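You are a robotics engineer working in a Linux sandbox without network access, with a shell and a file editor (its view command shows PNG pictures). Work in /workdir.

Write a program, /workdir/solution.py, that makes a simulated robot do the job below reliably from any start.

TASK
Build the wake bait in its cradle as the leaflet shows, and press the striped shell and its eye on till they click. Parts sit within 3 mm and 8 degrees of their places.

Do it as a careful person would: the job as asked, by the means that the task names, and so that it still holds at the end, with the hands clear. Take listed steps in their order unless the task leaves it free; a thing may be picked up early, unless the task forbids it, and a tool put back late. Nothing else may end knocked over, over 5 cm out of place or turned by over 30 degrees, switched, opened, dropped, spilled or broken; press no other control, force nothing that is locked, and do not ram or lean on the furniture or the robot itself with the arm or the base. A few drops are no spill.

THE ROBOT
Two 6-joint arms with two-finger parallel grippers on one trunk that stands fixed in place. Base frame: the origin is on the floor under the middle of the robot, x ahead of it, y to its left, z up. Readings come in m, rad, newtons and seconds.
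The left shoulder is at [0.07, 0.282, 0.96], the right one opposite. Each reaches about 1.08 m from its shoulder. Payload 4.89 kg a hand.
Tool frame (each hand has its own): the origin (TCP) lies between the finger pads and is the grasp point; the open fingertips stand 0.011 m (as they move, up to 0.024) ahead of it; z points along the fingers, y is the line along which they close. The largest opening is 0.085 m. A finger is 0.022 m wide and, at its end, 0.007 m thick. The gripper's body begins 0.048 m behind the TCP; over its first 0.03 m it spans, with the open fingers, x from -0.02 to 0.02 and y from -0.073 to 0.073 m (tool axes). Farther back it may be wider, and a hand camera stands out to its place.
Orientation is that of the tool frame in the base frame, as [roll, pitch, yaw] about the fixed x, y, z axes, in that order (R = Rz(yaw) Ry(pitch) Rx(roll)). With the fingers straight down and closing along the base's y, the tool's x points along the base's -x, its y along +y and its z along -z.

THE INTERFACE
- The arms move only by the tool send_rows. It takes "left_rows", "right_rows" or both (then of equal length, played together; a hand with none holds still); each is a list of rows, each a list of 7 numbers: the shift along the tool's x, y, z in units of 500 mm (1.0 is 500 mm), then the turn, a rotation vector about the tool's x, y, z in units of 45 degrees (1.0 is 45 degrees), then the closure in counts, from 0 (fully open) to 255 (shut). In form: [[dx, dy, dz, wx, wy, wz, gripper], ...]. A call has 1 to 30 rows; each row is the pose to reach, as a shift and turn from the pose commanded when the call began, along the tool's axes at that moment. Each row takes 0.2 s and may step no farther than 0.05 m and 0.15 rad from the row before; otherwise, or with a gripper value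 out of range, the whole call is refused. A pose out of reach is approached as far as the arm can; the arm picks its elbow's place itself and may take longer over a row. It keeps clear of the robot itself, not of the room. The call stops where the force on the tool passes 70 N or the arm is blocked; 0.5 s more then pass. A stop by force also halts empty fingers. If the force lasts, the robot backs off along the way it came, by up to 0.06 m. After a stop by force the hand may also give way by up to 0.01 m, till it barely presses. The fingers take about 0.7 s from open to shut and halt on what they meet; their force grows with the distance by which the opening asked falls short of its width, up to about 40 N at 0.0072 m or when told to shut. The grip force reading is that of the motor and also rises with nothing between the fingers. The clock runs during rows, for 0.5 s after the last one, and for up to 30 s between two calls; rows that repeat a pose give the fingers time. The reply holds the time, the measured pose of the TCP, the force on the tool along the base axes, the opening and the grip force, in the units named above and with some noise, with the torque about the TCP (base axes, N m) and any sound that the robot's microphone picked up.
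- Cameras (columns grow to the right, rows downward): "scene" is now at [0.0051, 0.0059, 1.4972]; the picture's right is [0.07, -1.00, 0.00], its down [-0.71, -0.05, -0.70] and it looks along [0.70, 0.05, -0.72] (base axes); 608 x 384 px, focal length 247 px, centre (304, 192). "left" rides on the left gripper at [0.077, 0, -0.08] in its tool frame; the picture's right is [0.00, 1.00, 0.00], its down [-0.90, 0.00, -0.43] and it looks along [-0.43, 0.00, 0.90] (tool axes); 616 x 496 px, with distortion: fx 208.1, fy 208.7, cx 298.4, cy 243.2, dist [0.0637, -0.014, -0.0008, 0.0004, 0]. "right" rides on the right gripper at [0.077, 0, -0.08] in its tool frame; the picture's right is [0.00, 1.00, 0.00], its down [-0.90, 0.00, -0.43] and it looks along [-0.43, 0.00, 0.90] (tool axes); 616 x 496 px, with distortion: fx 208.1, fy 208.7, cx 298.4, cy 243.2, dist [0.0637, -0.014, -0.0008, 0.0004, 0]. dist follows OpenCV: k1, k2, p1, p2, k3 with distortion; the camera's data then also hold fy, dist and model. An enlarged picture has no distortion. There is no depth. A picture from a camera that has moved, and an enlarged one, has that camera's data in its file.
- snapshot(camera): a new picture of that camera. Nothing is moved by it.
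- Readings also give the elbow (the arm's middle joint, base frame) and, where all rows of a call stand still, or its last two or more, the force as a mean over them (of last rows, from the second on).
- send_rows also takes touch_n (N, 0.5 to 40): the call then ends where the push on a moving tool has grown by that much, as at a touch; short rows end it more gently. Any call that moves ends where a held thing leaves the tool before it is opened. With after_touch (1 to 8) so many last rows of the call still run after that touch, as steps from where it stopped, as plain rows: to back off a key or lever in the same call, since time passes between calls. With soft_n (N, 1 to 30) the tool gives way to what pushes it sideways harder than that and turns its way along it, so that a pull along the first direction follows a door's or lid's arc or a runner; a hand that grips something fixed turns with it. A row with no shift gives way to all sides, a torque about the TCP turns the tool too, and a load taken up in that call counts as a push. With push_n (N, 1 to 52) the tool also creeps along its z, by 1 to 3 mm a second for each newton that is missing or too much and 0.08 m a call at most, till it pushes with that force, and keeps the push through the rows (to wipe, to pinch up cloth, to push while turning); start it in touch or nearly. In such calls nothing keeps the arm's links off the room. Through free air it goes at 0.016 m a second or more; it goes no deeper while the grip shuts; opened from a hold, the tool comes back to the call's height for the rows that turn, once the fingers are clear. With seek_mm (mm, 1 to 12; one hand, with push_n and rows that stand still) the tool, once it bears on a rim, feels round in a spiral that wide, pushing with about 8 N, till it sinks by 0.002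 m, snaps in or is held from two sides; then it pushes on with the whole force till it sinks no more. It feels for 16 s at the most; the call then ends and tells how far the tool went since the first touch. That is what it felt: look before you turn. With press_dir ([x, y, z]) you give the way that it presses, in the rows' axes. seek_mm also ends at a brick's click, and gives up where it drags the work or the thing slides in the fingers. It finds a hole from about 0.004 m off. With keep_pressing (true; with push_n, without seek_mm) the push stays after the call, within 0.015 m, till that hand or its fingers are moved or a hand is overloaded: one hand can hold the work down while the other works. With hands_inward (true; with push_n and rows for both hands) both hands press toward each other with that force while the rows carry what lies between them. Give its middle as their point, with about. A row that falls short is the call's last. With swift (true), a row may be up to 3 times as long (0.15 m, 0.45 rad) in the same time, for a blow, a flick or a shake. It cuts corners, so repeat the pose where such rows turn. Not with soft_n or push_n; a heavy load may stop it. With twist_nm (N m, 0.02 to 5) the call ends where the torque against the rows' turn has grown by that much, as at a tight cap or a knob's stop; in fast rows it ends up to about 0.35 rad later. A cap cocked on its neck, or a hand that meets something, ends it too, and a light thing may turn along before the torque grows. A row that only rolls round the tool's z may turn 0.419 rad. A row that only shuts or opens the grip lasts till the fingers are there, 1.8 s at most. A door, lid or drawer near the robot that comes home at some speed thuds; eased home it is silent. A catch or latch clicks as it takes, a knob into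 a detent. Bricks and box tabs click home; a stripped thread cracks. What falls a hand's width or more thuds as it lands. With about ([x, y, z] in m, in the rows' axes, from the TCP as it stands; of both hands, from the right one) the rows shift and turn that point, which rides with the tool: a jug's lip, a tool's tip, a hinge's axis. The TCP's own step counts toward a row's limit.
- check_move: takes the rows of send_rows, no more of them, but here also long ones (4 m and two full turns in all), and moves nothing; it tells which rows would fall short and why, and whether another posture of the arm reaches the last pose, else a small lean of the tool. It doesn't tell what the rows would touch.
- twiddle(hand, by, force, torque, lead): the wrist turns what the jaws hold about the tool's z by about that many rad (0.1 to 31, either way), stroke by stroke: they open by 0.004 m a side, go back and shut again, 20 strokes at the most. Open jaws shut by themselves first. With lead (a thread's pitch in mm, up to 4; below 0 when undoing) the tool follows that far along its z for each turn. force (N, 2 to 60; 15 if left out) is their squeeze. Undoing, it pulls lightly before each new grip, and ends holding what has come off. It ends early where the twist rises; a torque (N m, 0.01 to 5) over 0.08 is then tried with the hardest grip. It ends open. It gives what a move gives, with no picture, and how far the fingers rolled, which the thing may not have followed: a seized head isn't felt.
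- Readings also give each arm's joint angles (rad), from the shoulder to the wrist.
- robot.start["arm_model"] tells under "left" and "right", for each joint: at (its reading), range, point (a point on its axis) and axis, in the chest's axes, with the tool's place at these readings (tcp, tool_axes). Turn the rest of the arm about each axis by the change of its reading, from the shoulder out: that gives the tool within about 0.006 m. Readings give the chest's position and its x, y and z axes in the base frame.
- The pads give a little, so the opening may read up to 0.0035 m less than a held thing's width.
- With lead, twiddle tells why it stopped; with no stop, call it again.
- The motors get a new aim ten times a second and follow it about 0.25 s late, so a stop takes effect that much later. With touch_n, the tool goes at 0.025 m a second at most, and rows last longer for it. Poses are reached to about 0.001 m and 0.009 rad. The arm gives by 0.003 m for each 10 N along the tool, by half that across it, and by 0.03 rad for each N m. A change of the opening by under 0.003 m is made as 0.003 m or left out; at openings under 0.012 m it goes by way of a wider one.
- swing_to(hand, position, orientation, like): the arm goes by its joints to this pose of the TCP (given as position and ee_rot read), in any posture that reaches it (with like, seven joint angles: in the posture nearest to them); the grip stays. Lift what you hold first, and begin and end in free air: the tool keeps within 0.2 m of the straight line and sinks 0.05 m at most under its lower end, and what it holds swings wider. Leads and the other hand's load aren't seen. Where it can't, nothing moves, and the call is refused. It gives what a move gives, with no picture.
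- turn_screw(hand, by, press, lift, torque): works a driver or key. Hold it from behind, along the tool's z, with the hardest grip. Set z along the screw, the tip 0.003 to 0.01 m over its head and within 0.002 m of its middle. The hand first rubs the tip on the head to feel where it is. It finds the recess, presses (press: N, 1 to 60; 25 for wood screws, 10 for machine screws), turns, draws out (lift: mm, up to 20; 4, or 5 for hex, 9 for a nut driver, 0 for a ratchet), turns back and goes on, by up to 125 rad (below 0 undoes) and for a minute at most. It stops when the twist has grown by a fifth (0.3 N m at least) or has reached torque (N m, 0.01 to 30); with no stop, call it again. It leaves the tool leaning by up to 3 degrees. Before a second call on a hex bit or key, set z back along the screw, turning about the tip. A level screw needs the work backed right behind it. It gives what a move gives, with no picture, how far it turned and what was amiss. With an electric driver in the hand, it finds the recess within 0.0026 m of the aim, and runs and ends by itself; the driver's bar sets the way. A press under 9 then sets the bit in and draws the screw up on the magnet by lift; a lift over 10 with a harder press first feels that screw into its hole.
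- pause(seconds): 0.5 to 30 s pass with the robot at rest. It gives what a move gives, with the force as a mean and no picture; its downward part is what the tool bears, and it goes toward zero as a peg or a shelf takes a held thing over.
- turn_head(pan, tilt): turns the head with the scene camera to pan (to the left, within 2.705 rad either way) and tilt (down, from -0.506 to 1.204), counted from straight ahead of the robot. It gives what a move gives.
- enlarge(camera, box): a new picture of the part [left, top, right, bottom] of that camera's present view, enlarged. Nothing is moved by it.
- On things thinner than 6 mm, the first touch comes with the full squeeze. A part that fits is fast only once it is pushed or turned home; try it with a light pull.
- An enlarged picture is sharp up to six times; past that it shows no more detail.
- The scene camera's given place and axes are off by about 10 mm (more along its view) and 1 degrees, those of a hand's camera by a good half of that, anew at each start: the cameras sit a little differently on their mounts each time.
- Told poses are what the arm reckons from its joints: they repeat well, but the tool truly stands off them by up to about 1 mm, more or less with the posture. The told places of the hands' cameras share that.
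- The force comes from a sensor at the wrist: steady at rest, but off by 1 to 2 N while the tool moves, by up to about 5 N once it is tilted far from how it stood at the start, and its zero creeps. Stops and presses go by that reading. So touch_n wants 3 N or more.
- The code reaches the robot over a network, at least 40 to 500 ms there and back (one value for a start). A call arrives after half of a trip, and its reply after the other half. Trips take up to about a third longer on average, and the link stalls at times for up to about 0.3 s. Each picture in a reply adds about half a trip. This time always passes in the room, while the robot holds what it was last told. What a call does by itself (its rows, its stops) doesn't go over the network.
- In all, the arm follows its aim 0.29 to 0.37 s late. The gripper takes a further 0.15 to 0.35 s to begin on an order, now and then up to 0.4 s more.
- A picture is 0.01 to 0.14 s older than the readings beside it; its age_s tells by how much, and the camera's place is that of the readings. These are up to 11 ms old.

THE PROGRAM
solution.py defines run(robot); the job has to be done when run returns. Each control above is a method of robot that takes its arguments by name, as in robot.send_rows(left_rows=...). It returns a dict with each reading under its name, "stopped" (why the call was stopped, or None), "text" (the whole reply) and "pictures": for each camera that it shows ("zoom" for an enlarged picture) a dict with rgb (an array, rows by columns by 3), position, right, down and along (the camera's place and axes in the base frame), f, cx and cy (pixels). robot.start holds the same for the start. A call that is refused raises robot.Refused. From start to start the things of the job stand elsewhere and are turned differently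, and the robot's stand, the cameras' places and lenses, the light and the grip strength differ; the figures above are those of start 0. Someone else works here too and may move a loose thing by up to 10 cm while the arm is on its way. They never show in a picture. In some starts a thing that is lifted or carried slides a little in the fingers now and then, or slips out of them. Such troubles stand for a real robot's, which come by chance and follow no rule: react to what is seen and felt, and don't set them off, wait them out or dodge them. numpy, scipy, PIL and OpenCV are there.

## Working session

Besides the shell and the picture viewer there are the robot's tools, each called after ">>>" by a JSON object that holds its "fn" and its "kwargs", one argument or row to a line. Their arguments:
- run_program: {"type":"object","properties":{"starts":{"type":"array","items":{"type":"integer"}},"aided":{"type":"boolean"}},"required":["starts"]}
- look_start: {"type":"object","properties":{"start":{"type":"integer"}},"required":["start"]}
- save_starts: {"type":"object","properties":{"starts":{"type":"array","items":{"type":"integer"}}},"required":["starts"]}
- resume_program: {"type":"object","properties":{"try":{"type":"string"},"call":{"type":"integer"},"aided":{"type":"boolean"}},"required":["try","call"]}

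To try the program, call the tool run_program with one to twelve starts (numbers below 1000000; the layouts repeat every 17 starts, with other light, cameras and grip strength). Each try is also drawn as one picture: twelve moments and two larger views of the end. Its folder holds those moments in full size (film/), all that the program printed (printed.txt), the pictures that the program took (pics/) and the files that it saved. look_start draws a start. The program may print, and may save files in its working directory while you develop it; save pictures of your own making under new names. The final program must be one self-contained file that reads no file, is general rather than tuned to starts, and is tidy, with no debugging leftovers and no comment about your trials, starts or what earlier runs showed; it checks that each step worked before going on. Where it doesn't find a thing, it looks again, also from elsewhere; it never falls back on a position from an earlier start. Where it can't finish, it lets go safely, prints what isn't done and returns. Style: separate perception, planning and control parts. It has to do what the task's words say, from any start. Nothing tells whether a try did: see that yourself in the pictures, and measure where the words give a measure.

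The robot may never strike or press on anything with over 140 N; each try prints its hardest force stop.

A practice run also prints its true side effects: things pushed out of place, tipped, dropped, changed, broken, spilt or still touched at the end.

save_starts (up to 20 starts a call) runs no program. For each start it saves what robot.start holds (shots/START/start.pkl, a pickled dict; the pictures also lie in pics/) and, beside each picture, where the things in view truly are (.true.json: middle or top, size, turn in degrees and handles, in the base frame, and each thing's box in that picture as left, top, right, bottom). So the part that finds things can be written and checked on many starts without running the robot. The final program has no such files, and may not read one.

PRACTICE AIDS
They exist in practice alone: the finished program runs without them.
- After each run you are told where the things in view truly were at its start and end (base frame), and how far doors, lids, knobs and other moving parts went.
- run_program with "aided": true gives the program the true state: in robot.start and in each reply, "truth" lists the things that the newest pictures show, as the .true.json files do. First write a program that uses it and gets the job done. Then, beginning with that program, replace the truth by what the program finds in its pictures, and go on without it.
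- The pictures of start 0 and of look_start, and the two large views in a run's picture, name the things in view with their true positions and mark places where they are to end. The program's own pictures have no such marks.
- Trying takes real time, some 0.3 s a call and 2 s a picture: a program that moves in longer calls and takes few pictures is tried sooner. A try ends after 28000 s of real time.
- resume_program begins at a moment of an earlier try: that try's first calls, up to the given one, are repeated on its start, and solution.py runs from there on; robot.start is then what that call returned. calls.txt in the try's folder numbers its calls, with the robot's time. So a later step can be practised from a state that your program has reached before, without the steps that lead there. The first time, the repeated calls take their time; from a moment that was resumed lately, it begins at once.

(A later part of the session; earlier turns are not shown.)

```bash
cd /workdir; cat src/86_fitter.py src/90_job.py; cat dev/trace.py
```

```text
# ======================================================================================
# Control: handling the parts
# ======================================================================================

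def span_for(shape):
    """The width of a picture that shows a part well."""
    return max(0.06, 1.2 * shape.size)


def squeezed(width):
    """The opening to ask for that grips a width firmly."""
    return 0.95 * width - 5 * MM


class Fitter:
    """Picks parts up, passes them on, puts them in and presses them home, and checks each of these."""

    # Offsets at which a part is tried, the first measure toward the camera, whose sight is least sure that way.
    SEARCH = 0.7 * MM * np.array([(0, 0), (1, 0), (-1, 0), (2, 0), (-2, 0), (0.5, 1), (-0.5, -1), (-0.5, 1), (0.5, -1),
                                  (3, 0), (-3, 0), (0, 2), (0, -2)])
    PUSHES = (10, 16, 24, 32, 42, 52)

    def __init__(self, crew, surveyor):
        self.crew, self.surveyor, self.bench, self.planner = crew, surveyor, crew.bench, crew.planner

    def approach(self, arm, part, stance):
        """Hover over a loose part and take a last look at it; returns the stance's pose corrected by that look."""
        tips = apply(stance.tool, fingertips(stance.width, stance.opening))[:, 2].min()
        hover = shift(z=apply(part.pose, part.shape.bulk)[:, 2].max() + 12 * MM - tips)
        self.planner.shunned.append(stance.tool)
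        self.crew.travel(arm, hover @ stance.tool)
        arm.jaws(stance.opening)
        part.support = 0
        view = arm.look(place(part.pose), span_for(part.shape))
        seen = fit(part.shape, part.pose, [view], (3, 1.5, 0.8, 0.5), (2.5, 2.5, 0.7, 2, 2, 4), self.bench.blockers())
        if seen.support < 0.3 or distance(seen.pose, part.pose) > 4 * MM:
            raise Trouble(f"the {part.shape.name} is not where it was")
        goal, part.pose = seen.pose @ inv(part.pose) @ stance.tool, seen.pose
        arm.glide(shift(z=-7 * MM) @ hover @ goal)
        return goal

    @staticmethod
    def reach_in(arm, goal):
        if arm.feel(goal, 2 * MM) and distance(arm.tool, goal) > 2.5 * MM:
            raise Trouble(f"something is in the way of the {arm.side} hand")

    @staticmethod
    def close_on(arm, stance):
        arm.jaws(squeezed(stance.width))
        if arm.opening > stance.width + 3 * MM:
            arm.jaws(stance.opening)
            raise Trouble(f"the {arm.side} hand closed on something too wide")

    def pick(self, arm, part, stance):
        goal = self.approach(arm, part, stance)
        with arm.dipping():
            self.reach_in(arm, goal)
            self.close_on(arm, stance)
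            self.bench.loose.remove(part)
            held = shift(*place(inv(arm.tool) @ goal) * [1, 0, 1]) @ inv(goal) @ part.pose
            arm.load = Load(part.shape, held, stance.width)
            arm.rise_to(goal[2, 3] + 0.035)
        self.regard(arm)
        self.planner.shunned.pop()

    @staticmethod
    def regard(arm):
        """Look how the part sits in the hand; returns whether it has stayed as it was."""
        load = arm.load
        view = arm.look(place(arm.tool @ load.held), span_for(load.shape))
        found = in_hand(load.shape, load.held, arm.tool, view)
        if found.support < 0.35:
            raise Surprise(f"the {load.shape.name} is not to be seen in the {arm.side} hand")
        before, load.held = load.held, inv(arm.tool) @ found.pose
        return np.linalg.norm(apply(before, load.shape.bulk) - apply(load.held, load.shape.bulk), axis=1).max() < 2.5 * MM

    def let_go(self, arm, opening, at):
        """Open the hand; until it is seen, the part counts as lying at the given pose."""
        shape, arm.load = arm.load.shape, None
        self.bench.add(Fit(shape, at, 0))
        arm.jaws(opening)
        return self.bench.loose[-1]

    def write_off(self, arm):
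        """Note that what a hand held has fallen down."""
        if arm.load:
            shape, at, arm.load = arm.load.shape, arm.tool @ arm.load.held, None
            floor = self.bench.ground()[self.bench.grid.index(place(at))]
            self.bench.add(Fit(shape, shift(z=floor - lowest(shape, at)) @ at, 0))

    def set_down(self, arm):
        stance = self.planner.aside(self.crew.arms.index(arm), arm.tool, arm.load)
        if stance is None:
            raise Trouble(f"there is no room to set the {arm.load.shape.name} down")
        self.crew.travel(arm, shift(z=0.035) @ stance.tool)
        with arm.dipping():
            arm.lower(0.041, 1.5 * MM)
            self.let_go(arm, stance.opening, arm.tool @ arm.load.held)

    def rake(self, arm, part, stance, pull):
        """Draw a part nearer with the fingertips."""
        goal = self.approach(arm, part, stance)
        with arm.dipping(7 * MM):
            self.reach_in(arm, goal)
            part.pose = pose(pull) @ part.pose
            arm.feel(pose(pull) @ goal, 3 * MM, 12)
            arm.glide(pose(-3 * MM * unit(pull)) @ arm.tool)

    def hand_over(self, giver, route):
        taker, load = self.crew.partner(giver), giver.load
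        giving, taking = self.planner.meeting(route)
        self.crew.travel(giver, giving.tool)
        if not self.regard(giver):
            return
        load.tries += 1
        grip, part = route.handover[1].tool, giver.tool @ load.held
        taker.jaws(taking.opening)
        self.crew.travel(taker, part @ grip @ shift(z=-BACK_OFF), alone=False)
        try:
            taker.glide(part @ grip @ shift(z=-0.025))
            view = taker.look(place(part), span_for(load.shape))
            seen = fit(load.shape, part, [view], (2.4, 1.2, 0.6), (1.2, 1.2, 1.2, 1, 1, 1), hand_solids(giver.tool, giver.opening))
            part = seen.pose if seen.support > SEEN else part
            taker.line_up(part @ grip @ shift(z=-0.02), tip_reach(taking.width) * Z[None])
            self.reach_in(taker, taker.tool @ shift(z=0.02))
            self.close_on(taker, taking)
            giver.load, taker.load = None, Load(load.shape, inv(grip), taking.width, load.tries - 1)
            giver.jaws(giving.opening)
        finally:
            empty = taker if giver.load else giver
            empty.glide(empty.tool @ shift(z=-BACK_OFF), 0.008)
        self.regard(taker)

    def insert(self, arm, step, stance):
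        bench, load = self.bench, arm.load
        placing = inv(bench.seat(step)) @ stance.part
        self.crew.travel(arm, self.planner.lookout(self.crew.arms.index(arm), step, stance))
        if not self.regard(arm):
            return
        self.surveyor.refit_base(arm, step)
        load.tries += 1
        seat = bench.seat(step)
        goal = seat @ placing @ inv(load.held)
        arm.glide(shift(z=arm.tool[2, 3] - goal[2, 3]) @ goal, 0.02)
        with arm.dipping():
            self.seek(arm, step, goal, placing[2, 3])
            part = self.let_go(arm, stance.opening, seat @ pose(rot=placing[:3, :3]))
        if self.surveyor.sits(step, part.pose, [arm.look(place(seat), span_for(step.shape))]):
            bench.build(step, part)

    def seek(self, arm, step, goal, lift):
        """Lower a part into its seat, which lies by the lift under its goal; where it stalls, try a little to the side."""
        seat = self.bench.seat(step)
        points = apply(inv(goal) @ shift(z=lift) @ seat, LEADING_POINTS[step.shape])
        above = shift(z=step.entry + 2.5 * MM - lift) @ goal
        arm.glide(above, 0.006)
        for offset in self.SEARCH:
            arm.line_up(pose(level(goal)[:3, :2] @ offset) @ above, points)
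            arm.lower(round(arm.tool[2, 3] - goal[2, 3] + (0.5 if step.drop else 2) * MM, 3), MM)
            if arm.tool[2, 3] - goal[2, 3] + lift < step.sunk:
                return
            arm.rise_to(above[2, 3])
        raise Trouble(f"the {step.name} does not go in")

    def press(self, step):
        """Press a part home with the shut fingertips, harder and harder until it clicks."""
        hand, tool = self.planner.pressing(apply(self.bench.seat(step) @ inv(step.seat), step.crown))
        arm = self.crew.arms[hand]
        self.crew.travel(arm, shift(z=0.025) @ tool)
        arm.jaws(0)
        with arm.dipping():
            arm.glide(shift(z=6 * MM) @ tool)
            if not arm.lower(11 * MM, MM):
                raise Surprise(f"the {step.name} is not there to be pressed")
            for newtons in self.PUSHES:
                arm.push(newtons)
                if sum(each.clicks for each in self.crew.arms) > len(self.bench.clicked):
                    return self.bench.clicked.append(step)
        raise Trouble(f"the {step.name} does not click")


# ======================================================================================
# The job
# ======================================================================================

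class Job:
    """Works through the steps of the leaflet, one action at a time, each chosen by what is known of the bench."""

    ACTIONS_PER_STEP, TRIES_PER_GRIP = 40, 3

    def __init__(self, crew):
        self.crew, self.bench, self.planner = crew, crew.bench, crew.planner
        self.surveyor = Surveyor(crew)
        self.fitter = Fitter(crew, self.surveyor)
        self.inspected = False

    def build(self):
        self.surveyor.calibrate()
        self.surveyor.find_board()
        actions = collections.Counter()
        while self.bench.pending():
            step = self.bench.pending()[0]
            actions[step] += 1
            if actions[step] > self.ACTIONS_PER_STEP:
                raise Trouble(f"the {step.name} failed too often")
            self.attempt(self.advance, step)

    def attempt(self, action, *arguments):
        """Carry out an action; where it fails, note what has to be looked at again."""
        try:
            action(*arguments)
        except Trouble as trouble:
            print(f"Setback: {trouble}.")
            self.inspected = False
            self.bench.stale |= isinstance(trouble, Surprise)
            if isinstance(trouble, Slip):
                self.fitter.write_off(trouble.arm)

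    def advance(self, step):
        bench, holder = self.bench, self.crew.holder()
        unseen = [part for part in bench.loose if not part.support]
        placed = [part for part in bench.loose if part.shape is step.shape and bench.seated(step, part.pose)]
        if holder:
            self.carry_on(holder, step)
        elif bench.stale:
            self.surveyor.take_stock()
        elif unseen:
            self.surveyor.find_again(unseen[0])
        elif step in bench.built:
            self.fitter.press(step)
        elif placed:
            bench.build(step, placed[0])
        elif step is UPPER_SHELL and not self.inspected and not any(map(bench.over_cradle, bench.loose)):
            self.surveyor.inspect()
            self.inspected = True
        else:
            self.fetch(step)

    def fetch(self, step):
        """Pick up the handiest part for a step, one that lies on the cradle first, or draw one nearer."""
        parts = [part for part in self.bench.loose if part.shape is step.shape]
        if not parts:
            raise Surprise(f"there is no {step.shape.name} to be seen")
        options = []
        for part in [part for part in parts if self.bench.over_cradle(part)] or parts:
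            options.append((*self.planner.from_bench(part, step), part))
            if options[-1][0] < 1.5:
                break
        cost, route, part = cheaper(*options)
        raking = self.planner.rake(part)[1] if cost > (3 if part.shape in SHELLS else 12) else None
        if raking:
            hand, stance, pull = raking
            self.fitter.rake(self.crew.arms[hand], part, stance, pull)
        elif route:
            self.fitter.pick(self.crew.arms[route.hand], part, route.pick)
        else:
            raise Surprise(f"no hand gets at the {part.shape.name}")

    def carry_on(self, arm, step):
        """Put in the part that a hand holds, pass it on, or set it aside."""
        route = None
        if not self.bench.stale and arm.load.tries < self.TRIES_PER_GRIP:
            route = self.planner.from_hand(self.crew.arms.index(arm), arm.tool, arm.load, step)
        if route and route.put:
            self.fitter.insert(arm, step, route.put)
        elif route and route.handover:
            self.fitter.hand_over(arm, route)
        else:
            self.fitter.set_down(arm)

    def finish(self):
        """Set down what is still held, take the hands away, and tell what is not done."""
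        for arm in self.crew.arms:
            if arm.load:
                self.attempt(self.fitter.set_down, arm)
        for arm in self.crew.arms:
            self.attempt(self.crew.park, arm)
        left = ", ".join(step.name for step in self.bench.pending())
        print(f"Not done: {left}." if left else "The wake bait is built; the striped shell and the eye have clicked.")


def run(robot):
    arms, job = [Arm(robot, side) for side in ("left", "right")], None
    try:
        for arm in arms:
            arm.follow(arm.kin.between(arm.tool, arm.home, 0.035, 0.1))
        job = Job(Crew(arms, Bench(sight_cradle(robot))))
        job.build()
    except Trouble as trouble:
        print(f"Stopped: {trouble}." + ("" if job else " Nothing is built."))
    finally:
        if job:
            job.finish()
import pickle,copy,os,time,traceback,sys,resource
np.set_printoptions(precision=2,suppress=True,linewidth=190)
def desc(T): return f"{(place(T)*1e3).round(1)} rpy {Rotation.from_matrix(T[:3,:3]).as_euler('xyz',degrees=True).round(1)}"
def _pack(r):
    r=dict(r)
    if 'pictures' in r: r['pictures']={k:dict(p,rgb=cv2.imencode('.png',p['rgb'],[cv2.IMWRITE_PNG_COMPRESSION,1])[1]) for k,p in r['pictures'].items()}
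    return r
def _unpack(r):
    r=dict(r)
    if 'pictures' in r: r['pictures']={k:dict(p,rgb=cv2.imdecode(p['rgb'],cv2.IMREAD_COLOR)) for k,p in r['pictures'].items()}
    return r
class EndOfTape(BaseException): pass
def read_tape(path):
    with open(path,'rb') as f:
        while True:
            try: yield pickle.load(f)
            except EOFError: return
class Tape:
    def __init__(self,robot,path=None,upto=10**9):
        self.robot=robot; self.n=0; self.upto=upto if path else 0; self.Refused=getattr(robot,'Refused',RuntimeError)
        self.old=read_tape(path) if path else None
        self.start=_unpack(next(self.old)) if path else robot.start
        self.out=open('tape.pkl','wb') if robot else None; self.put(_pack(self.start)); self.last=self.start; self.truth=[]; self.clock=0
    def put(self,x):
        if self.out: pickle.dump(x,self.out); self.out.flush()
    def __getattr__(self,name):
        def call(**kw):
            self.n+=1
            if self.n<=self.upto:
                e=next(self.old,None)
                if e is None: raise EndOfTape('end')
                if e[0]!=name: raise EndOfTape(f'call {self.n}: {name} but tape has {e[0]}')
                self.put(e); r=_unpack(e[2])
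            elif self.robot is None: raise EndOfTape('upto')
            else:
                r=getattr(self.robot,name)(**kw); self.put((name,kw,_pack(r)))
            self.last=r; self.clock=r.get('clock',self.clock)
            if name=='enlarge': self.truth=r.get('truth',[])
            if r.get('heard'): note('   heard',r['heard'])
            if r.get('stopped') and 'as was asked' not in r['stopped']: note('   STOPPED',r['stopped'])
            return r
        return call
class G: tape=None; f=None; job=None; hook=None
def note(*a):
    print(f'[{G.tape.n:4d} {time.process_time():5.0f}]',*a,file=G.f,flush=True)
_fit=fit; KEYS=(SLUG,BALL,HANGER,EYE,LIP)
def fit(shape,at,views,reaches,slack,*a,**k):
    r=_fit(shape,at,views,reaches,slack,*a,**k); who=sys._getframe(1).f_code.co_name
    if who in('approach','refit_base','sits','confirm','hand_over'):
        note('   fit',who,shape.name,'%.2f'%r.support,'moved',desc(inv(at)@r.pose) if who!='approach' else (place(r.pose)-place(at))*1e3,tnear(r) if shape in KEYS else '')
        if G.hook: G.hook(who,shape,at,views,r,a,k)
    return r
_in_hand=in_hand
def in_hand(shape,held,tool,view):
    r=_in_hand(shape,held,tool,view); h=inv(tool)@r.pose
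    note('   in hand',shape.name,'%.2f'%r.support,desc(h),'change',(place(h)-place(held))*1e3,np.degrees(rotvec(h@inv(held))).round(1),tnear(r))
    if G.hook: G.hook('in_hand',shape,tool@held,[view],r,(),{})
    return r
_find_large=find_large
def find_large(shape,*a,**k):
    r=_find_large(shape,*a,**k); note('   large',shape.name,'%.2f'%r.support,desc(r.pose)); return r
_identify=identify
def identify(kind,sheets,spot,floor,close=False):
    r=_identify(kind,sheets,spot,floor,close)
    if close:
        note('   close',(spot*1e3).round(),'%s %.2f/%.2f=%.3f %s'%(r.shape.name,r.likeness,r.support,r.likeness*r.support,desc(r.pose)),tnear(r))
        if G.hook: G.hook('close',r.shape,pose(spot),[s.view for s in sheets],r,(),{})
    return r
def tnear(r):
    c=apply(r.pose,[0.012,0,0]) if r.shape is HANGER else place(r.pose)
    T=[(np.linalg.norm(c-t['centre']),t) for t in G.tape.truth if r.shape.name.split()[0] in t['name']]
    if not T: return ''
    e,t=min(T,key=lambda x:x[0]); return 'TRUE e%.1f t%s'%(e*1e3,t.get('tilt')) if e<0.015 else 'false'
_calibrate=calibrate
def calibrate(s,g):
    r=_calibrate(s,g); note('   calibrated',len(s),desc(r[0]),'%.2f'%(r[1]*1e3)); return r
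def lean(T): return 'lean %d/%d yaw %d'%(np.degrees(np.arcsin(T[2,0].clip(-1,1))),np.degrees(np.arcsin(T[2,1].clip(-1,1))),np.degrees(heading(T@DOWN)))
def short(x):
    if isinstance(x,Arm): return x.side
    if isinstance(x,Step): return '<'+x.name+'>'
    if isinstance(x,Fit): return f'{x.shape.name}@{(place(x.pose)*1e3).round()}'
    if isinstance(x,Stance): return f'({lean(x.tool)} w{x.width*1e3:.0f} o{x.opening*1e3:.0f})'
    if isinstance(x,Route): return 'route['+' '.join(['LR'[x.hand]]+[k+short(v) for k,v in(('pick',x.pick),('put',x.put)) if v]+(['HANDOVER'] if x.handover else []))+']'
    if isinstance(x,(float,np.floating)): return '%.2f'%x
    if isinstance(x,tuple): return '('+' '.join(map(short,x))+')'
    if isinstance(x,np.ndarray) and x.shape==(3,): return str((x*1e3).round())
    return '' if isinstance(x,(np.ndarray,list,Load)) else str(x)[:30]
def spy(cls,name,after=None,before=True):
    f=getattr(cls,name)
    def g(self,*a,**k):
        if before: note(name,*map(short,a))
        try: r=f(self,*a,**k)
        except Trouble as e:
            if before: note('!!',name,type(e).__name__,e)
            raise
        if after: after(self,a,r)
        return r
    setattr(cls,name,g)
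def truths(names=None):
    return ' | '.join(f"{t['name'].split()[-1]} {t['centre']} y{t.get('yaw')} t{t.get('tilt')}" for t in G.tape.truth if names is None or any(n in t['name'] for n in names))
for n in('pick','set_down','rake','hand_over','insert','press','write_off'): spy(Fitter,n)
for n in('calibrate','find_board','find_again','inspect'): spy(Surveyor,n)
spy(Surveyor,'take_stock',lambda s,a,r:note('   missing',[(k.name,s.bench.missing(k)) for k in PINCHES if s.bench.missing(k)],'rss',resource.getrusage(0).ru_maxrss//1000))
for n in('from_bench','from_hand','rake'): spy(Planner,n,lambda s,a,r,n=n:note('   plan',n,*map(short,a[:1]),short(r)),False)
def _low(s,a,r):
    b=G.job.bench; t='   lower touch %s F %s'%(r,G.tape.last.get(s.side+'_ft_force'))
    if s.load: st=b.pending()[0]; t+=' part-seat %s'%(apply(inv(b.lure),place(s.tool@s.load.held))*1e3-apply(inv(b.lure),place(b.seat(st)))*1e3)
    else: t+=' tip z %.1f'%((s.tool[2,3]-tip_reach(0)-b.lure[2,3])*1e3)
    note(t)
spy(Arm,'lower',_low,False)
spy(Arm,'feel',lambda s,a,r:r and sys._getframe(2).f_code.co_name!='lower' and note('   touched',(place(s.tool)-place(a[0]))*1e3),False)
spy(Arm,'push',lambda s,a,r:note('   push',a,G.tape.last.get(s.side+'_ft_force'),'z %.1f'%((s.tool[2,3]-tip_reach(0)-G.job.bench.lure[2,3])*1e3)),False)
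spy(Arm,'jaws',lambda s,a,r:a[0]<0.085 and note('   jaws %.1f -> %.1f'%(a[0]*1e3,s.opening*1e3)),False)
spy(Surveyor,'map_bench',lambda s,a,r:note('   hints',' '.join('%s%.2f'%(h.shape.name[0],h.likeness) for h in r)),False)
spy(Job,'__init__',lambda s,a,r:setattr(G,'job',s),False)
spy(Bench,'build',lambda s,a,r:note('BUILT',a[0].name),False)
_run=run
def run(robot,path=None,upto=10**9):
    if robot is not None and os.path.exists('/workdir/dev/resume.txt'):
        path,upto=open('/workdir/dev/resume.txt').read().split(); path=f'/workdir/runs/{path}/tape.pkl'; upto=int(upto)
    G.f=open('trace.txt','w') if robot is not None else sys.stdout; G.tape=Tape(robot,path,upto)
    try: _run(G.tape)
    except Exception: traceback.print_exc(); traceback.print_exc(file=G.f)
    note('end clock',G.tape.clock); print('calls',G.tape.n,'cpu %.0f'%time.process_time(),'clock',G.tape.clock,'rss',resource.getrusage(0).ru_maxrss//1000)
```

```bash
cd /workdir; cat src/50_kin.py; python3 dev/build.py dev/trace.py; python3 -c "import solution"; cat dev/replay.py dev/ed.py
```

```text
# ======================================================================================
# Planning: reach, clearance and paths
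# ======================================================================================

class Kinematics:
    """Closed-form joint angles of one arm in its elbow-up posture."""

    def __init__(self, model, chest):
        moving = [0, 1, 3, 4, 5, 6]
        points, axes = np.array(model["point"])[moving] + chest, unit(np.array(model["axis"])[moving])
        tcp, ahead = np.array(model["tcp"]) + chest, np.array(model["tool_axes"][2])
        self.limits = np.array(model["range"])[moving]
        self.base = points[0]
        self.upper, self.fore = (np.linalg.norm(np.cross(points[i + 1] - points[i], axes[1])) for i in (1, 2))
        self.link = abs((points[5] - points[4]) @ axes[4])
        self.hand = (tcp - points[4]) @ ahead
        self.offset = (tcp - self.hand * ahead - self.base) @ axes[1]
        self.mirror = np.sign(axes[0][2])

    def solve(self, tool):
        """For tool poses: the room left to the limits (m), the shoulder's pan, the hand's roll, and the wrist's joints."""
        ahead = tool[..., :3, 2]
        wrist = place(tool) - self.hand * ahead
        v = wrist - self.base
        pan = np.arctan2(v[..., 1], v[..., 0]) - np.arcsin(np.clip(self.offset / np.hypot(v[..., 0], v[..., 1]), -1, 1))
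        forward = np.stack([np.cos(pan), np.sin(pan), 0 * pan], -1)
        side = np.cross(Z, forward)
        link = unit(np.cross(ahead, side))
        inner = wrist - self.link * link
        out, up = ((inner - self.base) * forward).sum(-1), (inner - self.base)[..., 2]
        span = np.hypot(out, up)
        roll = np.arctan2(-(tool[..., :3, 0] * np.cross(link, ahead)).sum(-1), -(tool[..., :3, 0] * link).sum(-1))
        room = np.minimum.reduce([self.upper + self.fore - span, span - 0.25,
                                  0.1 * (self.limits[5, 1] - abs(roll)),
                                  0.1 * (0.93 - abs((ahead * side).sum(-1)))])
        outer = inner - self.offset * side
        joints = np.stack([wrist, inner, outer, outer + 0.2 * (self.base + 0.1 * Z - outer)], -2)
        return room, pan, roll, joints

    def room(self, tool):
        return self.solve(tool)[0]

    def split(self, tool):
        """A tool pose as its lean (a rotation vector) and its yaw, unwound the way the wrist has to turn."""
        lean = swing(-Z, tool[..., :3, 2])
        _, pan, roll, _ = self.solve(tool)
        near = pan + roll
        return rotvec(lean), near + wrap(heading(inv(lean) @ tool @ DOWN) - near)

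    def between(self, start, goal, step, turn_step):
        """Poses on the way from start to goal, the goal included."""
        (lean0, yaw0), (lean1, yaw1) = self.split(start), self.split(goal)
        travel = place(goal) - place(start)
        angle = np.linalg.norm(lean1 - lean0) + abs(yaw1 - yaw0)
        count = max(1, int(np.ceil(max(np.linalg.norm(travel) / step, angle / turn_step))))
        s = np.arange(1, count + 1) / count
        rot = turn(lean0 + s[:, None] * (lean1 - lean0)) @ tool_turn(yaw0 + s * (yaw1 - yaw0))
        return pose(place(start) + s[:, None] * travel, rot[:, :3, :3])


class Terrain:
    """Heights of what stands on the bench, for asking how near a point comes to anything above a floor level."""

    RADII = np.array([0, 1, 2, 3, 4, 6, 8, 11, 15, 20, 26]) * MM

    def __init__(self, grid, heights, floor):
        self.grid, self.floor = grid, floor
        levels = [np.where(heights > floor + 1.5 * MM, heights, 0).astype(np.float32)]
        for radius, last in zip(self.RADII[1:], self.RADII):
            source, growth = (levels[0], radius) if radius < 5 * MM else (levels[-1], radius - last)
            levels.append(cv2.dilate(source, grid.disc(growth)))
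        self.levels = np.stack(levels, -1)
        self.sideways = np.r_[0, self.RADII[:-1] + grid.cell / 2]

    def gap(self, points):
        rows, columns = self.grid.index(points)
        gaps = np.full(rows.shape, self.RADII[-1])
        near = points[..., 2] < self.levels[rows, columns, -1] + self.RADII[-1]
        above = points[near][:, 2:] - self.levels[rows[near], columns[near]]
        gaps[near] = np.hypot(self.sideways, above.clip(0)).min(1)
        return gaps

    def clearance(self, kin, tools, opening, sweep=0.0):
        """How near the hand and wrist come to anything, for each tool pose."""
        points, berths = hand_points(round(opening / MM), round(sweep / MM))
        wrist = (kin.solve(tools)[3][:, :, None] + WRIST_BULGE).reshape(len(tools), -1, 3)
        return np.minimum((self.gap(apply(tools, points)) - berths).min(1), self.gap(wrist).min(1) - 10 * MM)


def cheapest(costs, size=60):
    """The indices of the finite costs from the least upward, in batches."""
    order = np.argsort(costs)[:np.isfinite(costs).sum()]
    return [order[i:i + size] for i in range(0, len(order), size)]


def arm_cloud(kin, tool, opening):
    """A search tree of points over a hand and its wrist."""
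    wrist = (kin.solve(tool)[3][:, None] + np.vstack([WRIST_BULGE, -WRIST_BULGE])).reshape(-1, 3)
    return cKDTree(np.vstack([apply(tool, hand_points(round(opening / MM))[0]), wrist]))


def plan_path(kin, start, goal, opening, terrain, other, load=np.zeros((1, 3))):
    """Tool poses that lead from start to goal clear of the terrain and of the other arm's points.

    The load is given as points in the tool's frame.
    """
    def gaps(tools):
        near = np.vstack([hand_points(round(opening / MM))[0][::7], load])
        apart = other.query(apply(tools, near), distance_upper_bound=0.03)[0].min(1)
        return np.minimum.reduce([terrain.clearance(kin, tools, opening), terrain.gap(apply(tools, load)).min(1), apart])

    def raised(tool, height, retreat):
        return nudged(tool, np.r_[unit((kin.base - place(tool)) * [1, 1, 0]) * retreat + max(height - tool[2, 3], 0) * Z, 0 * X])

    def sideways(tools, tool):
        return np.linalg.norm((place(tools) - place(tool))[:, :2], axis=1) + 0.1 * np.linalg.norm(rotvec(tools @ inv(tool)), axis=1)

    start_gap, goal_gap = gaps(np.array([start, goal]))
    low, high = sorted((start[2, 3], goal[2, 3]))
    heights = [0, *(low + np.array([0.02, 0.045, 0.08, 0.12, 0.17])), high, high + 0.05]
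    for retreat, height in itertools.product((0, 0.06, 0.15, 0.25), sorted(heights)):
        stops = [start, raised(start, height, 0), raised(start, height, retreat),
                 raised(goal, height, retreat), raised(goal, height, 0), goal]
        if retreat > 0.1:
            stops[1], stops[4] = raised(start, start[2, 3] + 0.02, 0), raised(goal, goal[2, 3] + 0.02, 0)
        legs = [(a, b) for a, b in zip(stops, stops[1:]) if not np.allclose(a, b)] or [(start, goal)]
        fine = np.vstack([kin.between(a, b, 0.008, 0.06) for a, b in legs])
        if kin.room(fine).min() < min(1 * MM, kin.room(start) - MM):
            continue
        needed = np.minimum(start_gap + 0.2 * sideways(fine, start), goal_gap + 0.2 * sideways(fine, goal)) - MM
        if (gaps(fine) >= np.minimum(needed, 12 * MM)).all():
            return np.vstack([[*kin.between(a, b, 0.035, 0.12), b] for a, b in legs])
    raise Trouble("there is no free way for the hand")


def plan_view(kin, mount, yaw, target, direction, reach, terrain, bearing=0.12):
    """A tool pose of about this yaw whose camera sees a target from about the given direction and distance.

    Bearing is the angle from the tool's z toward the fingers at which the target should appear.
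    Returns the pose and its cost, which is infinite if there is none.
    """
    rays = tilts(((0.15, 6), (0.3, 8), (0.5, 10), (0.75, 12)))[:, :3, :3] @ unit(direction)
    open_to_sight = terrain.gap(target + rays[:, None] * np.linspace(0.05, reach, 30)[:, None]).min(1) > 0
    rays = rays[(rays[:, 2] > 0.45) & (open_to_sight | ~open_to_sight.any())]
    turns = pairs(tilts(((0.2, 6), (0.4, 10), (0.6, 12))), spins(24) @ DOWN)[:, :3, :3]
    rays, turns = np.repeat(rays, len(turns), 0), np.tile(turns, (len(rays), 1, 1))
    tools = pose(target + reach * rays - turns @ place(mount), turns)
    local = -np.einsum("nji,nj->ni", turns, rays)
    off = np.hypot(1.5 * (np.arctan2(-local[:, 0], local[:, 2]) - bearing), np.arctan2(local[:, 1], local[:, 2]))
    room, pan, roll, _ = kin.solve(tools)
    cost = (4 * angle_between(rays, direction) + 3 * off ** 2 + 0.5 * angle_between(turns[:, :, 2], -Z)
            + 0.15 * abs(pan + roll - yaw) + 0.3 * ramp(room, 0.03, 0.005))
    for batch in cheapest(np.where((room > 5 * MM) & (off < 0.45), cost, np.inf)):
        free = batch[terrain.clearance(kin, tools[batch], FULL_OPENING) > 14 * MM]
        if len(free):
            return tools[free[0]], cost[free[0]]
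    return None, np.inf


"""python3 -i dev/replay.py RUN [UPTO]: replays a tape offline through solution.py"""
import sys,os
os.makedirs('/tmp/replay',exist_ok=True); os.chdir('/tmp/replay')
import glob
exec(''.join(open(f).read() for f in sorted(glob.glob('/workdir/src/*.py'))+['/workdir/dev/trace.py']))
sys.path.insert(0,'/workdir/dev')
from show import montage,bright
def overlay(view,items,sc=1,step=1e-3,blockers=()):
    im=cv2.resize(bright(view.rgb),None,fx=sc,fy=sc,interpolation=cv2.INTER_CUBIC)
    for shape,at in items:
        m=marks(shape,at,view,step,blockers)
        for u,k in zip(view.project(apply(at,m.points)),m.kind): cv2.circle(im,tuple(((u+.5)*sc*16-8).astype(int)),12,[(0,255,255),(255,0,255),(0,255,0)][k],-1,cv2.LINE_AA,4)
    return im
def replay(name,upto=10**9):
    Job.finish=lambda s:None
    try: run(None,f'/workdir/runs/{name}/tape.pkl',upto)
    except EndOfTape as e: print('END OF TAPE',e)
if __name__=='__main__' and len(sys.argv)>1 and not globals().get('NOAUTO'): replay(sys.argv[1],int(sys.argv[2]) if len(sys.argv)>2 else 10**9)
def sub(path, old, new, count=1):
    path='/workdir/'+path if not path.startswith('/') else path
    s=open(path).read(); assert old in s, (path, old); open(path,'w').write(s.replace(old,new,count))
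def between(path, start, end, new):
    path='/workdir/'+path
    s=open(path).read(); i=s.index(start); j=s.index(end,i+len(start)) if end else len(s); open(path,'w').write(s[:i]+new+s[j:])
```

>>> {"fn": "run_program", "kwargs": {
  "starts": [0,2,3,4,5,10],
  "aided": true
}}

```text
start 0: the program ran to its end; ended at 234 s after 100 calls; force stops 0; side effects: none; picture: runs/027_start0/film.png
truly, at the start (base frame, m): lure cradle middle [0.71, -0.05, 0.764], turned 1.0 degrees; pocketed lure shell middle [0.891, 0.155, 0.758], turned -88.0 degrees; ballast slug middle [0.742, 0.315, 0.749], turned 104.0 degrees; rattle ball middle [0.671, 0.205, 0.767], turned -90.0 degrees; ballast slug middle [0.693, 0.328, 0.745], turned 179.0 degrees; rattle ball middle [0.721, 0.205, 0.767], turned -90.0 degrees; ballast slug middle [0.749, 0.242, 0.758], turned -22.0 degrees; rattle ball middle [0.771, 0.205, 0.767], turned -90.0 degrees; hook hanger middle [0.906, -0.192, 0.758], turned -56.0 degrees; hook hanger middle [0.887, -0.049, 0.758], turned -87.0 degrees; hook hanger middle [0.97, 0.09, 0.75], turned -122.0 degrees; hook hanger middle [0.654, -0.17, 0.758], turned -47.0 degrees; diving lip middle [0.73, -0.22, 0.768], turned -90.0 degrees; striped lure shell middle [0.726, 0.094, 0.758], turned -17.0 degrees; lure eye middle [0.86, -0.222, 0.756], turned -131.0 degrees; teal t-shirt middle [0.776, 0.464, 0.779], its own corners (two of the hem, then the upper outer ends) [[0.771, 0.383, 0.746], [0.753, 0.459, 0.745], [0.874, 0.48, 0.745], [0.703, 0.403, 0.747]], the middle of its top edge [0.829, 0.555, 0.746], 17% lying open
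truly, at the end (base frame, m): lure cradle middle [0.71, -0.05, 0.764], turned 1.0 degrees; pocketed lure shell middle [0.891, 0.155, 0.758], turned -88.0 degrees; ballast slug middle [0.742, 0.315, 0.749], turned 104.0 degrees; rattle ball middle [0.671, 0.205, 0.767], turned -90.0 degrees; ballast slug middle [0.693, 0.328, 0.745], turned 179.0 degrees; rattle ball middle [0.721, 0.205, 0.767], turned -90.0 degrees; ballast slug middle [0.749, 0.242, 0.758], turned -22.0 degrees; rattle ball middle [0.771, 0.205, 0.767], turned -90.0 degrees; hook hanger middle [0.906, -0.192, 0.758], turned -56.0 degrees; hook hanger middle [0.887, -0.049, 0.758], turned -87.0 degrees; hook hanger middle [0.97, 0.09, 0.75], turned -122.0 degrees; hook hanger middle [0.654, -0.17, 0.758], turned -47.0 degrees; diving lip middle [0.73, -0.22, 0.768], turned -90.0 degrees; striped lure shell middle [0.726, 0.094, 0.758], turned -17.0 degrees; lure eye middle [0.86, -0.222, 0.756], turned -131.0 degrees
Stopped: the cameras do not agree on where the cradle is.
Not done: pocketed shell, nose hanger, front belly hanger, rear belly hanger, tail hanger, front slug, middle slug, rear slug, middle ball, front ball, rear ball, diving lip, striped shell, eye.
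calls 100 cpu 15 clock 234.1 rss 318

start 2: the program ran to its end; ended at 927 s after 490 calls; force stops 0; side effects: none; picture: runs/027_start2/film.png
truly, at the start (base frame, m): lure cradle middle [0.786, 0.025, 0.764], turned -90.0 degrees; pocketed lure shell middle [0.925, 0.17, 0.758], turned 63.0 degrees; ballast slug middle [0.696, 0.179, 0.758], turned -89.0 degrees; rattle ball middle [0.721, 0.205, 0.767], turned -90.0 degrees; ballast slug middle [0.751, 0.303, 0.758], turned -15.0 degrees; rattle ball middle [0.771, 0.205, 0.767], turned -90.0 degrees; ballast slug middle [0.845, 0.295, 0.758], turned 40.0 degrees; rattle ball middle [0.821, 0.205, 0.767], turned -90.0 degrees; hook hanger middle [0.856, -0.211, 0.762], turned -42.0 degrees; hook hanger middle [0.977, 0.034, 0.758], turned -13.0 degrees; hook hanger middle [0.872, -0.118, 0.758], turned 124.0 degrees; hook hanger middle [0.689, -0.028, 0.758], turned 29.0 degrees; diving lip middle [0.78, -0.22, 0.768], turned -90.0 degrees; striped lure shell middle [0.948, -0.12, 0.758], turned 83.0 degrees; lure eye middle [0.758, -0.196, 0.756], turned 110.0 degrees
truly, at the end (base frame, m): lure cradle middle [0.786, 0.025, 0.764], turned -90.0 degrees; pocketed lure shell middle [0.787, 0.025, 0.774], turned -89.0 degrees; ballast slug middle [0.777, 0.046, 0.782], turned 122.0 degrees; rattle ball middle [0.796, 0.011, 0.783], turned 106.0 degrees; ballast slug middle [0.778, -0.002, 0.782], turned -174.0 degrees; rattle ball middle [0.796, 0.035, 0.783], turned 3.0 degrees; ballast slug middle [0.778, 0.022, 0.782], turned -128.0 degrees; rattle ball middle [0.796, 0.059, 0.783], turned -72.0 degrees; hook hanger middle [0.771, -0.028, 0.782], turned -179.0 degrees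; hook hanger middle [0.785, 0.115, 0.782], turned 92.0 degrees; hook hanger middle [0.765, 0.071, 0.782], turned 180.0 degrees; hook hanger middle [0.787, -0.065, 0.782], turned -90.0 degrees; diving lip middle [0.755, 0.088, 0.782], turned -90.0 degrees; striped lure shell middle [0.786, 0.025, 0.791], turned -89.0 degrees; lure eye middle [0.792, 0.089, 0.801], turned 15.0 degrees
The wake bait is built; the striped shell and the eye have clicked.
calls 490 cpu 68 clock 926.5 rss 578

start 3: the program ran to its end; ended at 247 s after 101 calls; force stops 0; side effects: none; picture: runs/027_start3/film.png
truly, at the start (base frame, m): lure cradle middle [0.717, 0.052, 0.764], turned 90.0 degrees; pocketed lure shell middle [0.885, 0.127, 0.758], turned 94.0 degrees; ballast slug middle [0.775, 0.314, 0.749], turned 60.0 degrees; rattle ball middle [0.671, 0.205, 0.767], turned -90.0 degrees; ballast slug middle [0.612, 0.227, 0.746], turned -93.0 degrees; rattle ball middle [0.721, 0.205, 0.767], turned -90.0 degrees; ballast slug middle [0.631, 0.272, 0.758], turned -75.0 degrees; rattle ball middle [0.771, 0.205, 0.767], turned -90.0 degrees; hook hanger middle [0.597, 0.049, 0.745], turned 148.0 degrees; hook hanger middle [0.948, 0.021, 0.758], turned 106.0 degrees; hook hanger middle [0.801, -0.125, 0.754], turned 90.0 degrees; hook hanger middle [0.836, -0.266, 0.745], turned 14.0 degrees; diving lip middle [0.73, -0.22, 0.768], turned -90.0 degrees; striped lure shell middle [0.867, -0.122, 0.758], turned -94.0 degrees; lure eye middle [0.727, -0.247, 0.756], turned 22.0 degrees; teal t-shirt middle [0.776, 0.464, 0.779], its own corners (two of the hem, then the upper outer ends) [[0.771, 0.383, 0.746], [0.753, 0.459, 0.745], [0.874, 0.48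, 0.745], [0.703, 0.403, 0.747]], the middle of its top edge [0.829, 0.555, 0.746], 17% lying open
truly, at the end (base frame, m): lure cradle middle [0.717, 0.052, 0.764], turned 90.0 degrees; pocketed lure shell middle [0.885, 0.127, 0.758], turned 94.0 degrees; ballast slug middle [0.775, 0.314, 0.749], turned 60.0 degrees; rattle ball middle [0.671, 0.205, 0.767], turned -90.0 degrees; ballast slug middle [0.612, 0.227, 0.746], turned -93.0 degrees; rattle ball middle [0.721, 0.205, 0.767], turned -90.0 degrees; ballast slug middle [0.631, 0.272, 0.758], turned -75.0 degrees; rattle ball middle [0.771, 0.205, 0.767], turned -90.0 degrees; hook hanger middle [0.597, 0.049, 0.745], turned 148.0 degrees; hook hanger middle [0.948, 0.021, 0.758], turned 106.0 degrees; hook hanger middle [0.801, -0.125, 0.754], turned 90.0 degrees; hook hanger middle [0.836, -0.266, 0.745], turned 14.0 degrees; striped lure shell middle [0.867, -0.122, 0.758], turned -94.0 degrees
Stopped: the cameras do not agree on where the cradle is.
Not done: pocketed shell, nose hanger, front belly hanger, rear belly hanger, tail hanger, front slug, middle slug, rear slug, middle ball, front ball, rear ball, diving lip, striped shell, eye.
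calls 101 cpu 14 clock 246.6 rss 318

start 4: the program ran to its end; ended at 4110 s after 1778 calls; force stops 0; side effects: none; picture: runs/027_start4/film.png
truly, at the start (base frame, m): lure cradle middle [0.786, 0.075, 0.764], turned -90.0 degrees; pocketed lure shell middle [0.941, 0.205, 0.758], turned -88.0 degrees; ballast slug middle [0.755, 0.347, 0.758], turned -132.0 degrees; rattle ball middle [0.721, 0.255, 0.767], turned -90.0 degrees; ballast slug middle [0.692, 0.095, 0.758], turned 157.0 degrees; rattle ball middle [0.771, 0.255, 0.767], turned -90.0 degrees; ballast slug middle [0.692, 0.295, 0.758], turned -14.0 degrees; rattle ball middle [0.821, 0.255, 0.767], turned -90.0 degrees; hook hanger middle [0.726, -0.129, 0.758], turned 2.0 degrees; hook hanger middle [0.83, -0.079, 0.762], turned -49.0 degrees; hook hanger middle [0.874, 0.068, 0.758], turned 104.0 degrees; hook hanger middle [0.715, -0.17, 0.761], turned 138.0 degrees; diving lip middle [0.78, -0.17, 0.768], turned -90.0 degrees; striped lure shell middle [0.958, -0.095, 0.758], turned 106.0 degrees; lure eye middle [0.873, -0.139, 0.756], turned -104.0 degrees; folded teal t-shirt middle [0.832, -0.352, 0.792], turned -90.0 degrees
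truly, at the end (base frame, m): lure cradle middle [0.786, 0.075, 0.764], turned -90.0 degrees; pocketed lure shell middle [0.786, 0.076, 0.774], turned -90.0 degrees; ballast slug middle [0.801, 0.261, 0.755], turned -83.0 degrees; rattle ball middle [0.721, 0.255, 0.767], turned -90.0 degrees; ballast slug middle [0.778, 0.074, 0.782], turned -140.0 degrees; rattle ball middle [0.771, 0.255, 0.767], turned -90.0 degrees; ballast slug middle [0.777, 0.098, 0.782], turned -137.0 degrees; rattle ball middle [0.821, 0.255, 0.767], turned -90.0 degrees; hook hanger middle [0.785, 0.166, 0.782], turned 92.0 degrees; hook hanger middle [0.787, -0.014, 0.782], turned -87.0 degrees; hook hanger middle [0.765, 0.122, 0.782], turned 180.0 degrees; hook hanger middle [0.77, 0.024, 0.782], turned 180.0 degrees; diving lip middle [0.78, -0.17, 0.768], turned -90.0 degrees; striped lure shell middle [0.958, -0.095, 0.758], turned 106.0 degrees; lure eye middle [0.873, -0.139, 0.756], turned -104.0 degrees
Setback: a part slipped out of the left hand.
Setback: the slug is not to be seen in the left hand.
Setback: no hand gets at the slug.
Setback: the slug is not to be seen in the left hand.
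Setback: the slug is not to be seen in the left hand.
Setback: there is no slug to be seen.
Setback: the slug is not to be seen in the left hand.
Setback: the slug is not to be seen in the right hand.
Setback: the slug is not to be seen in the left hand.
Stopped: the rear slug failed too often.
Not done: rear slug, middle ball, front ball, rear ball, diving lip, striped shell, eye.
calls 1778 cpu 789 clock 4110.0 rss 589

start 5: the program ran to its end; ended at 254 s after 104 calls; force stops 0; side effects: none; picture: runs/027_start5/film.png
truly, at the start (base frame, m): lure cradle middle [0.786, 0.075, 0.764], turned -90.0 degrees; pocketed lure shell middle [0.922, 0.238, 0.758], turned -101.0 degrees; ballast slug middle [0.833, 0.287, 0.758], turned -16.0 degrees; rattle ball middle [0.721, 0.255, 0.767], turned -90.0 degrees; ballast slug middle [0.703, 0.15, 0.758], turned -176.0 degrees; rattle ball middle [0.771, 0.255, 0.767], turned -90.0 degrees; ballast slug middle [0.684, 0.216, 0.758], turned -171.0 degrees; rattle ball middle [0.821, 0.255, 0.767], turned -90.0 degrees; hook hanger middle [0.761, -0.196, 0.758], turned 157.0 degrees; hook hanger middle [0.858, -0.087, 0.758], turned -25.0 degrees; hook hanger middle [0.821, -0.102, 0.766], turned -90.0 degrees; hook hanger middle [0.684, -0.178, 0.758], turned -166.0 degrees; diving lip middle [0.78, -0.17, 0.768], turned -90.0 degrees; striped lure shell middle [0.941, -0.035, 0.758], turned -92.0 degrees; lure eye middle [0.726, -0.128, 0.756], turned 3.0 degrees; teal t-shirt middle [0.826, 0.514, 0.779], its own corners (two of the hem, then the upper outer ends) [[0.821, 0.433, 0.746], [0.803, 0.509, 0.745], [0.924, 0.53, 0.745], [0.753, 0.453, 0.747]], the middle of its top edge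 [0.879, 0.605, 0.746], 17% lying open
truly, at the end (base frame, m): lure cradle middle [0.786, 0.075, 0.764], turned -90.0 degrees; pocketed lure shell middle [0.922, 0.238, 0.758], turned -101.0 degrees; ballast slug middle [0.833, 0.287, 0.758], turned -16.0 degrees; rattle ball middle [0.721, 0.255, 0.767], turned -90.0 degrees; ballast slug middle [0.703, 0.15, 0.758], turned -176.0 degrees; rattle ball middle [0.771, 0.255, 0.767], turned -90.0 degrees; ballast slug middle [0.684, 0.216, 0.758], turned -171.0 degrees; rattle ball middle [0.821, 0.255, 0.767], turned -90.0 degrees; hook hanger middle [0.761, -0.196, 0.758], turned 157.0 degrees; hook hanger middle [0.821, -0.102, 0.766], turned -90.0 degrees; hook hanger middle [0.684, -0.178, 0.758], turned -166.0 degrees; diving lip middle [0.78, -0.17, 0.768], turned -90.0 degrees; striped lure shell middle [0.941, -0.035, 0.758], turned -92.0 degrees; lure eye middle [0.726, -0.128, 0.756], turned 3.0 degrees
Stopped: the cameras do not agree on where the cradle is.
Not done: pocketed shell, nose hanger, front belly hanger, rear belly hanger, tail hanger, front slug, middle slug, rear slug, middle ball, front ball, rear ball, diving lip, striped shell, eye.
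calls 104 cpu 15 clock 254.2 rss 319

start 10: the program ran to its end; ended at 1189 s after 671 calls; force stops 0; side effects: none; picture: runs/027_start10/film.png
truly, at the start (base frame, m): lure cradle middle [0.736, 0.075, 0.764], turned -90.0 degrees; pocketed lure shell middle [0.891, 0.205, 0.758], turned -88.0 degrees; ballast slug middle [0.667, 0.216, 0.758], turned 163.0 degrees; rattle ball middle [0.671, 0.255, 0.767], turned -90.0 degrees; ballast slug middle [0.818, 0.305, 0.758], turned -3.0 degrees; rattle ball middle [0.721, 0.255, 0.767], turned -90.0 degrees; ballast slug middle [0.901, 0.322, 0.758], turned 161.0 degrees; rattle ball middle [0.771, 0.255, 0.767], turned -90.0 degrees; hook hanger middle [0.858, -0.171, 0.758], turned -89.0 degrees; hook hanger middle [0.83, 0.002, 0.758], turned -90.0 degrees; hook hanger middle [0.624, -0.077, 0.758], turned 135.0 degrees; diving lip middle [0.73, -0.17, 0.768], turned -90.0 degrees; striped lure shell middle [0.891, -0.035, 0.758], turned -92.0 degrees; lure eye middle [0.667, -0.122, 0.756], turned -139.0 degrees; teal t-shirt middle [0.776, 0.514, 0.779], its own corners (two of the hem, then the upper outer ends) [[0.771, 0.433, 0.746], [0.753, 0.509, 0.745], [0.874, 0.53, 0.745], [0.703, 0.453, 0.747]], the middle of its top edge [0.829, 0.605, 0.746], 17% lying open; shallow basket middle [0.786, 0.505, 0.78], turned 0.0 degrees
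truly, at the end (base frame, m): lure cradle middle [0.736, 0.075, 0.764], turned -90.0 degrees; pocketed lure shell middle [0.736, 0.078, 0.774], turned -89.0 degrees; ballast slug middle [0.728, 0.052, 0.782], turned -13.0 degrees; rattle ball middle [0.745, 0.113, 0.783], turned 48.0 degrees; ballast slug middle [0.728, 0.076, 0.782], turned 177.0 degrees; rattle ball middle [0.746, 0.089, 0.783], turned 33.0 degrees; ballast slug middle [0.727, 0.1, 0.782], turned -17.0 degrees; rattle ball middle [0.746, 0.065, 0.783], turned 150.0 degrees; hook hanger middle [0.715, 0.124, 0.782], turned 179.0 degrees; hook hanger middle [0.721, 0.026, 0.782], turned -179.0 degrees; hook hanger middle [0.735, 0.168, 0.782], turned 91.0 degrees; hook hanger middle [0.738, -0.012, 0.782], turned -88.0 degrees; diving lip middle [0.703, 0.14, 0.782], turned -87.0 degrees; striped lure shell middle [0.736, 0.078, 0.791], turned -90.0 degrees; lure eye middle [0.743, 0.142, 0.801], turned -177.0 degrees
Setback: the eye does not go in.
Setback: the eye does not go in.
Setback: the eye does not go in.
The wake bait is built; the striped shell and the eye have clicked.
calls 671 cpu 75 clock 1189.2 rss 521
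```

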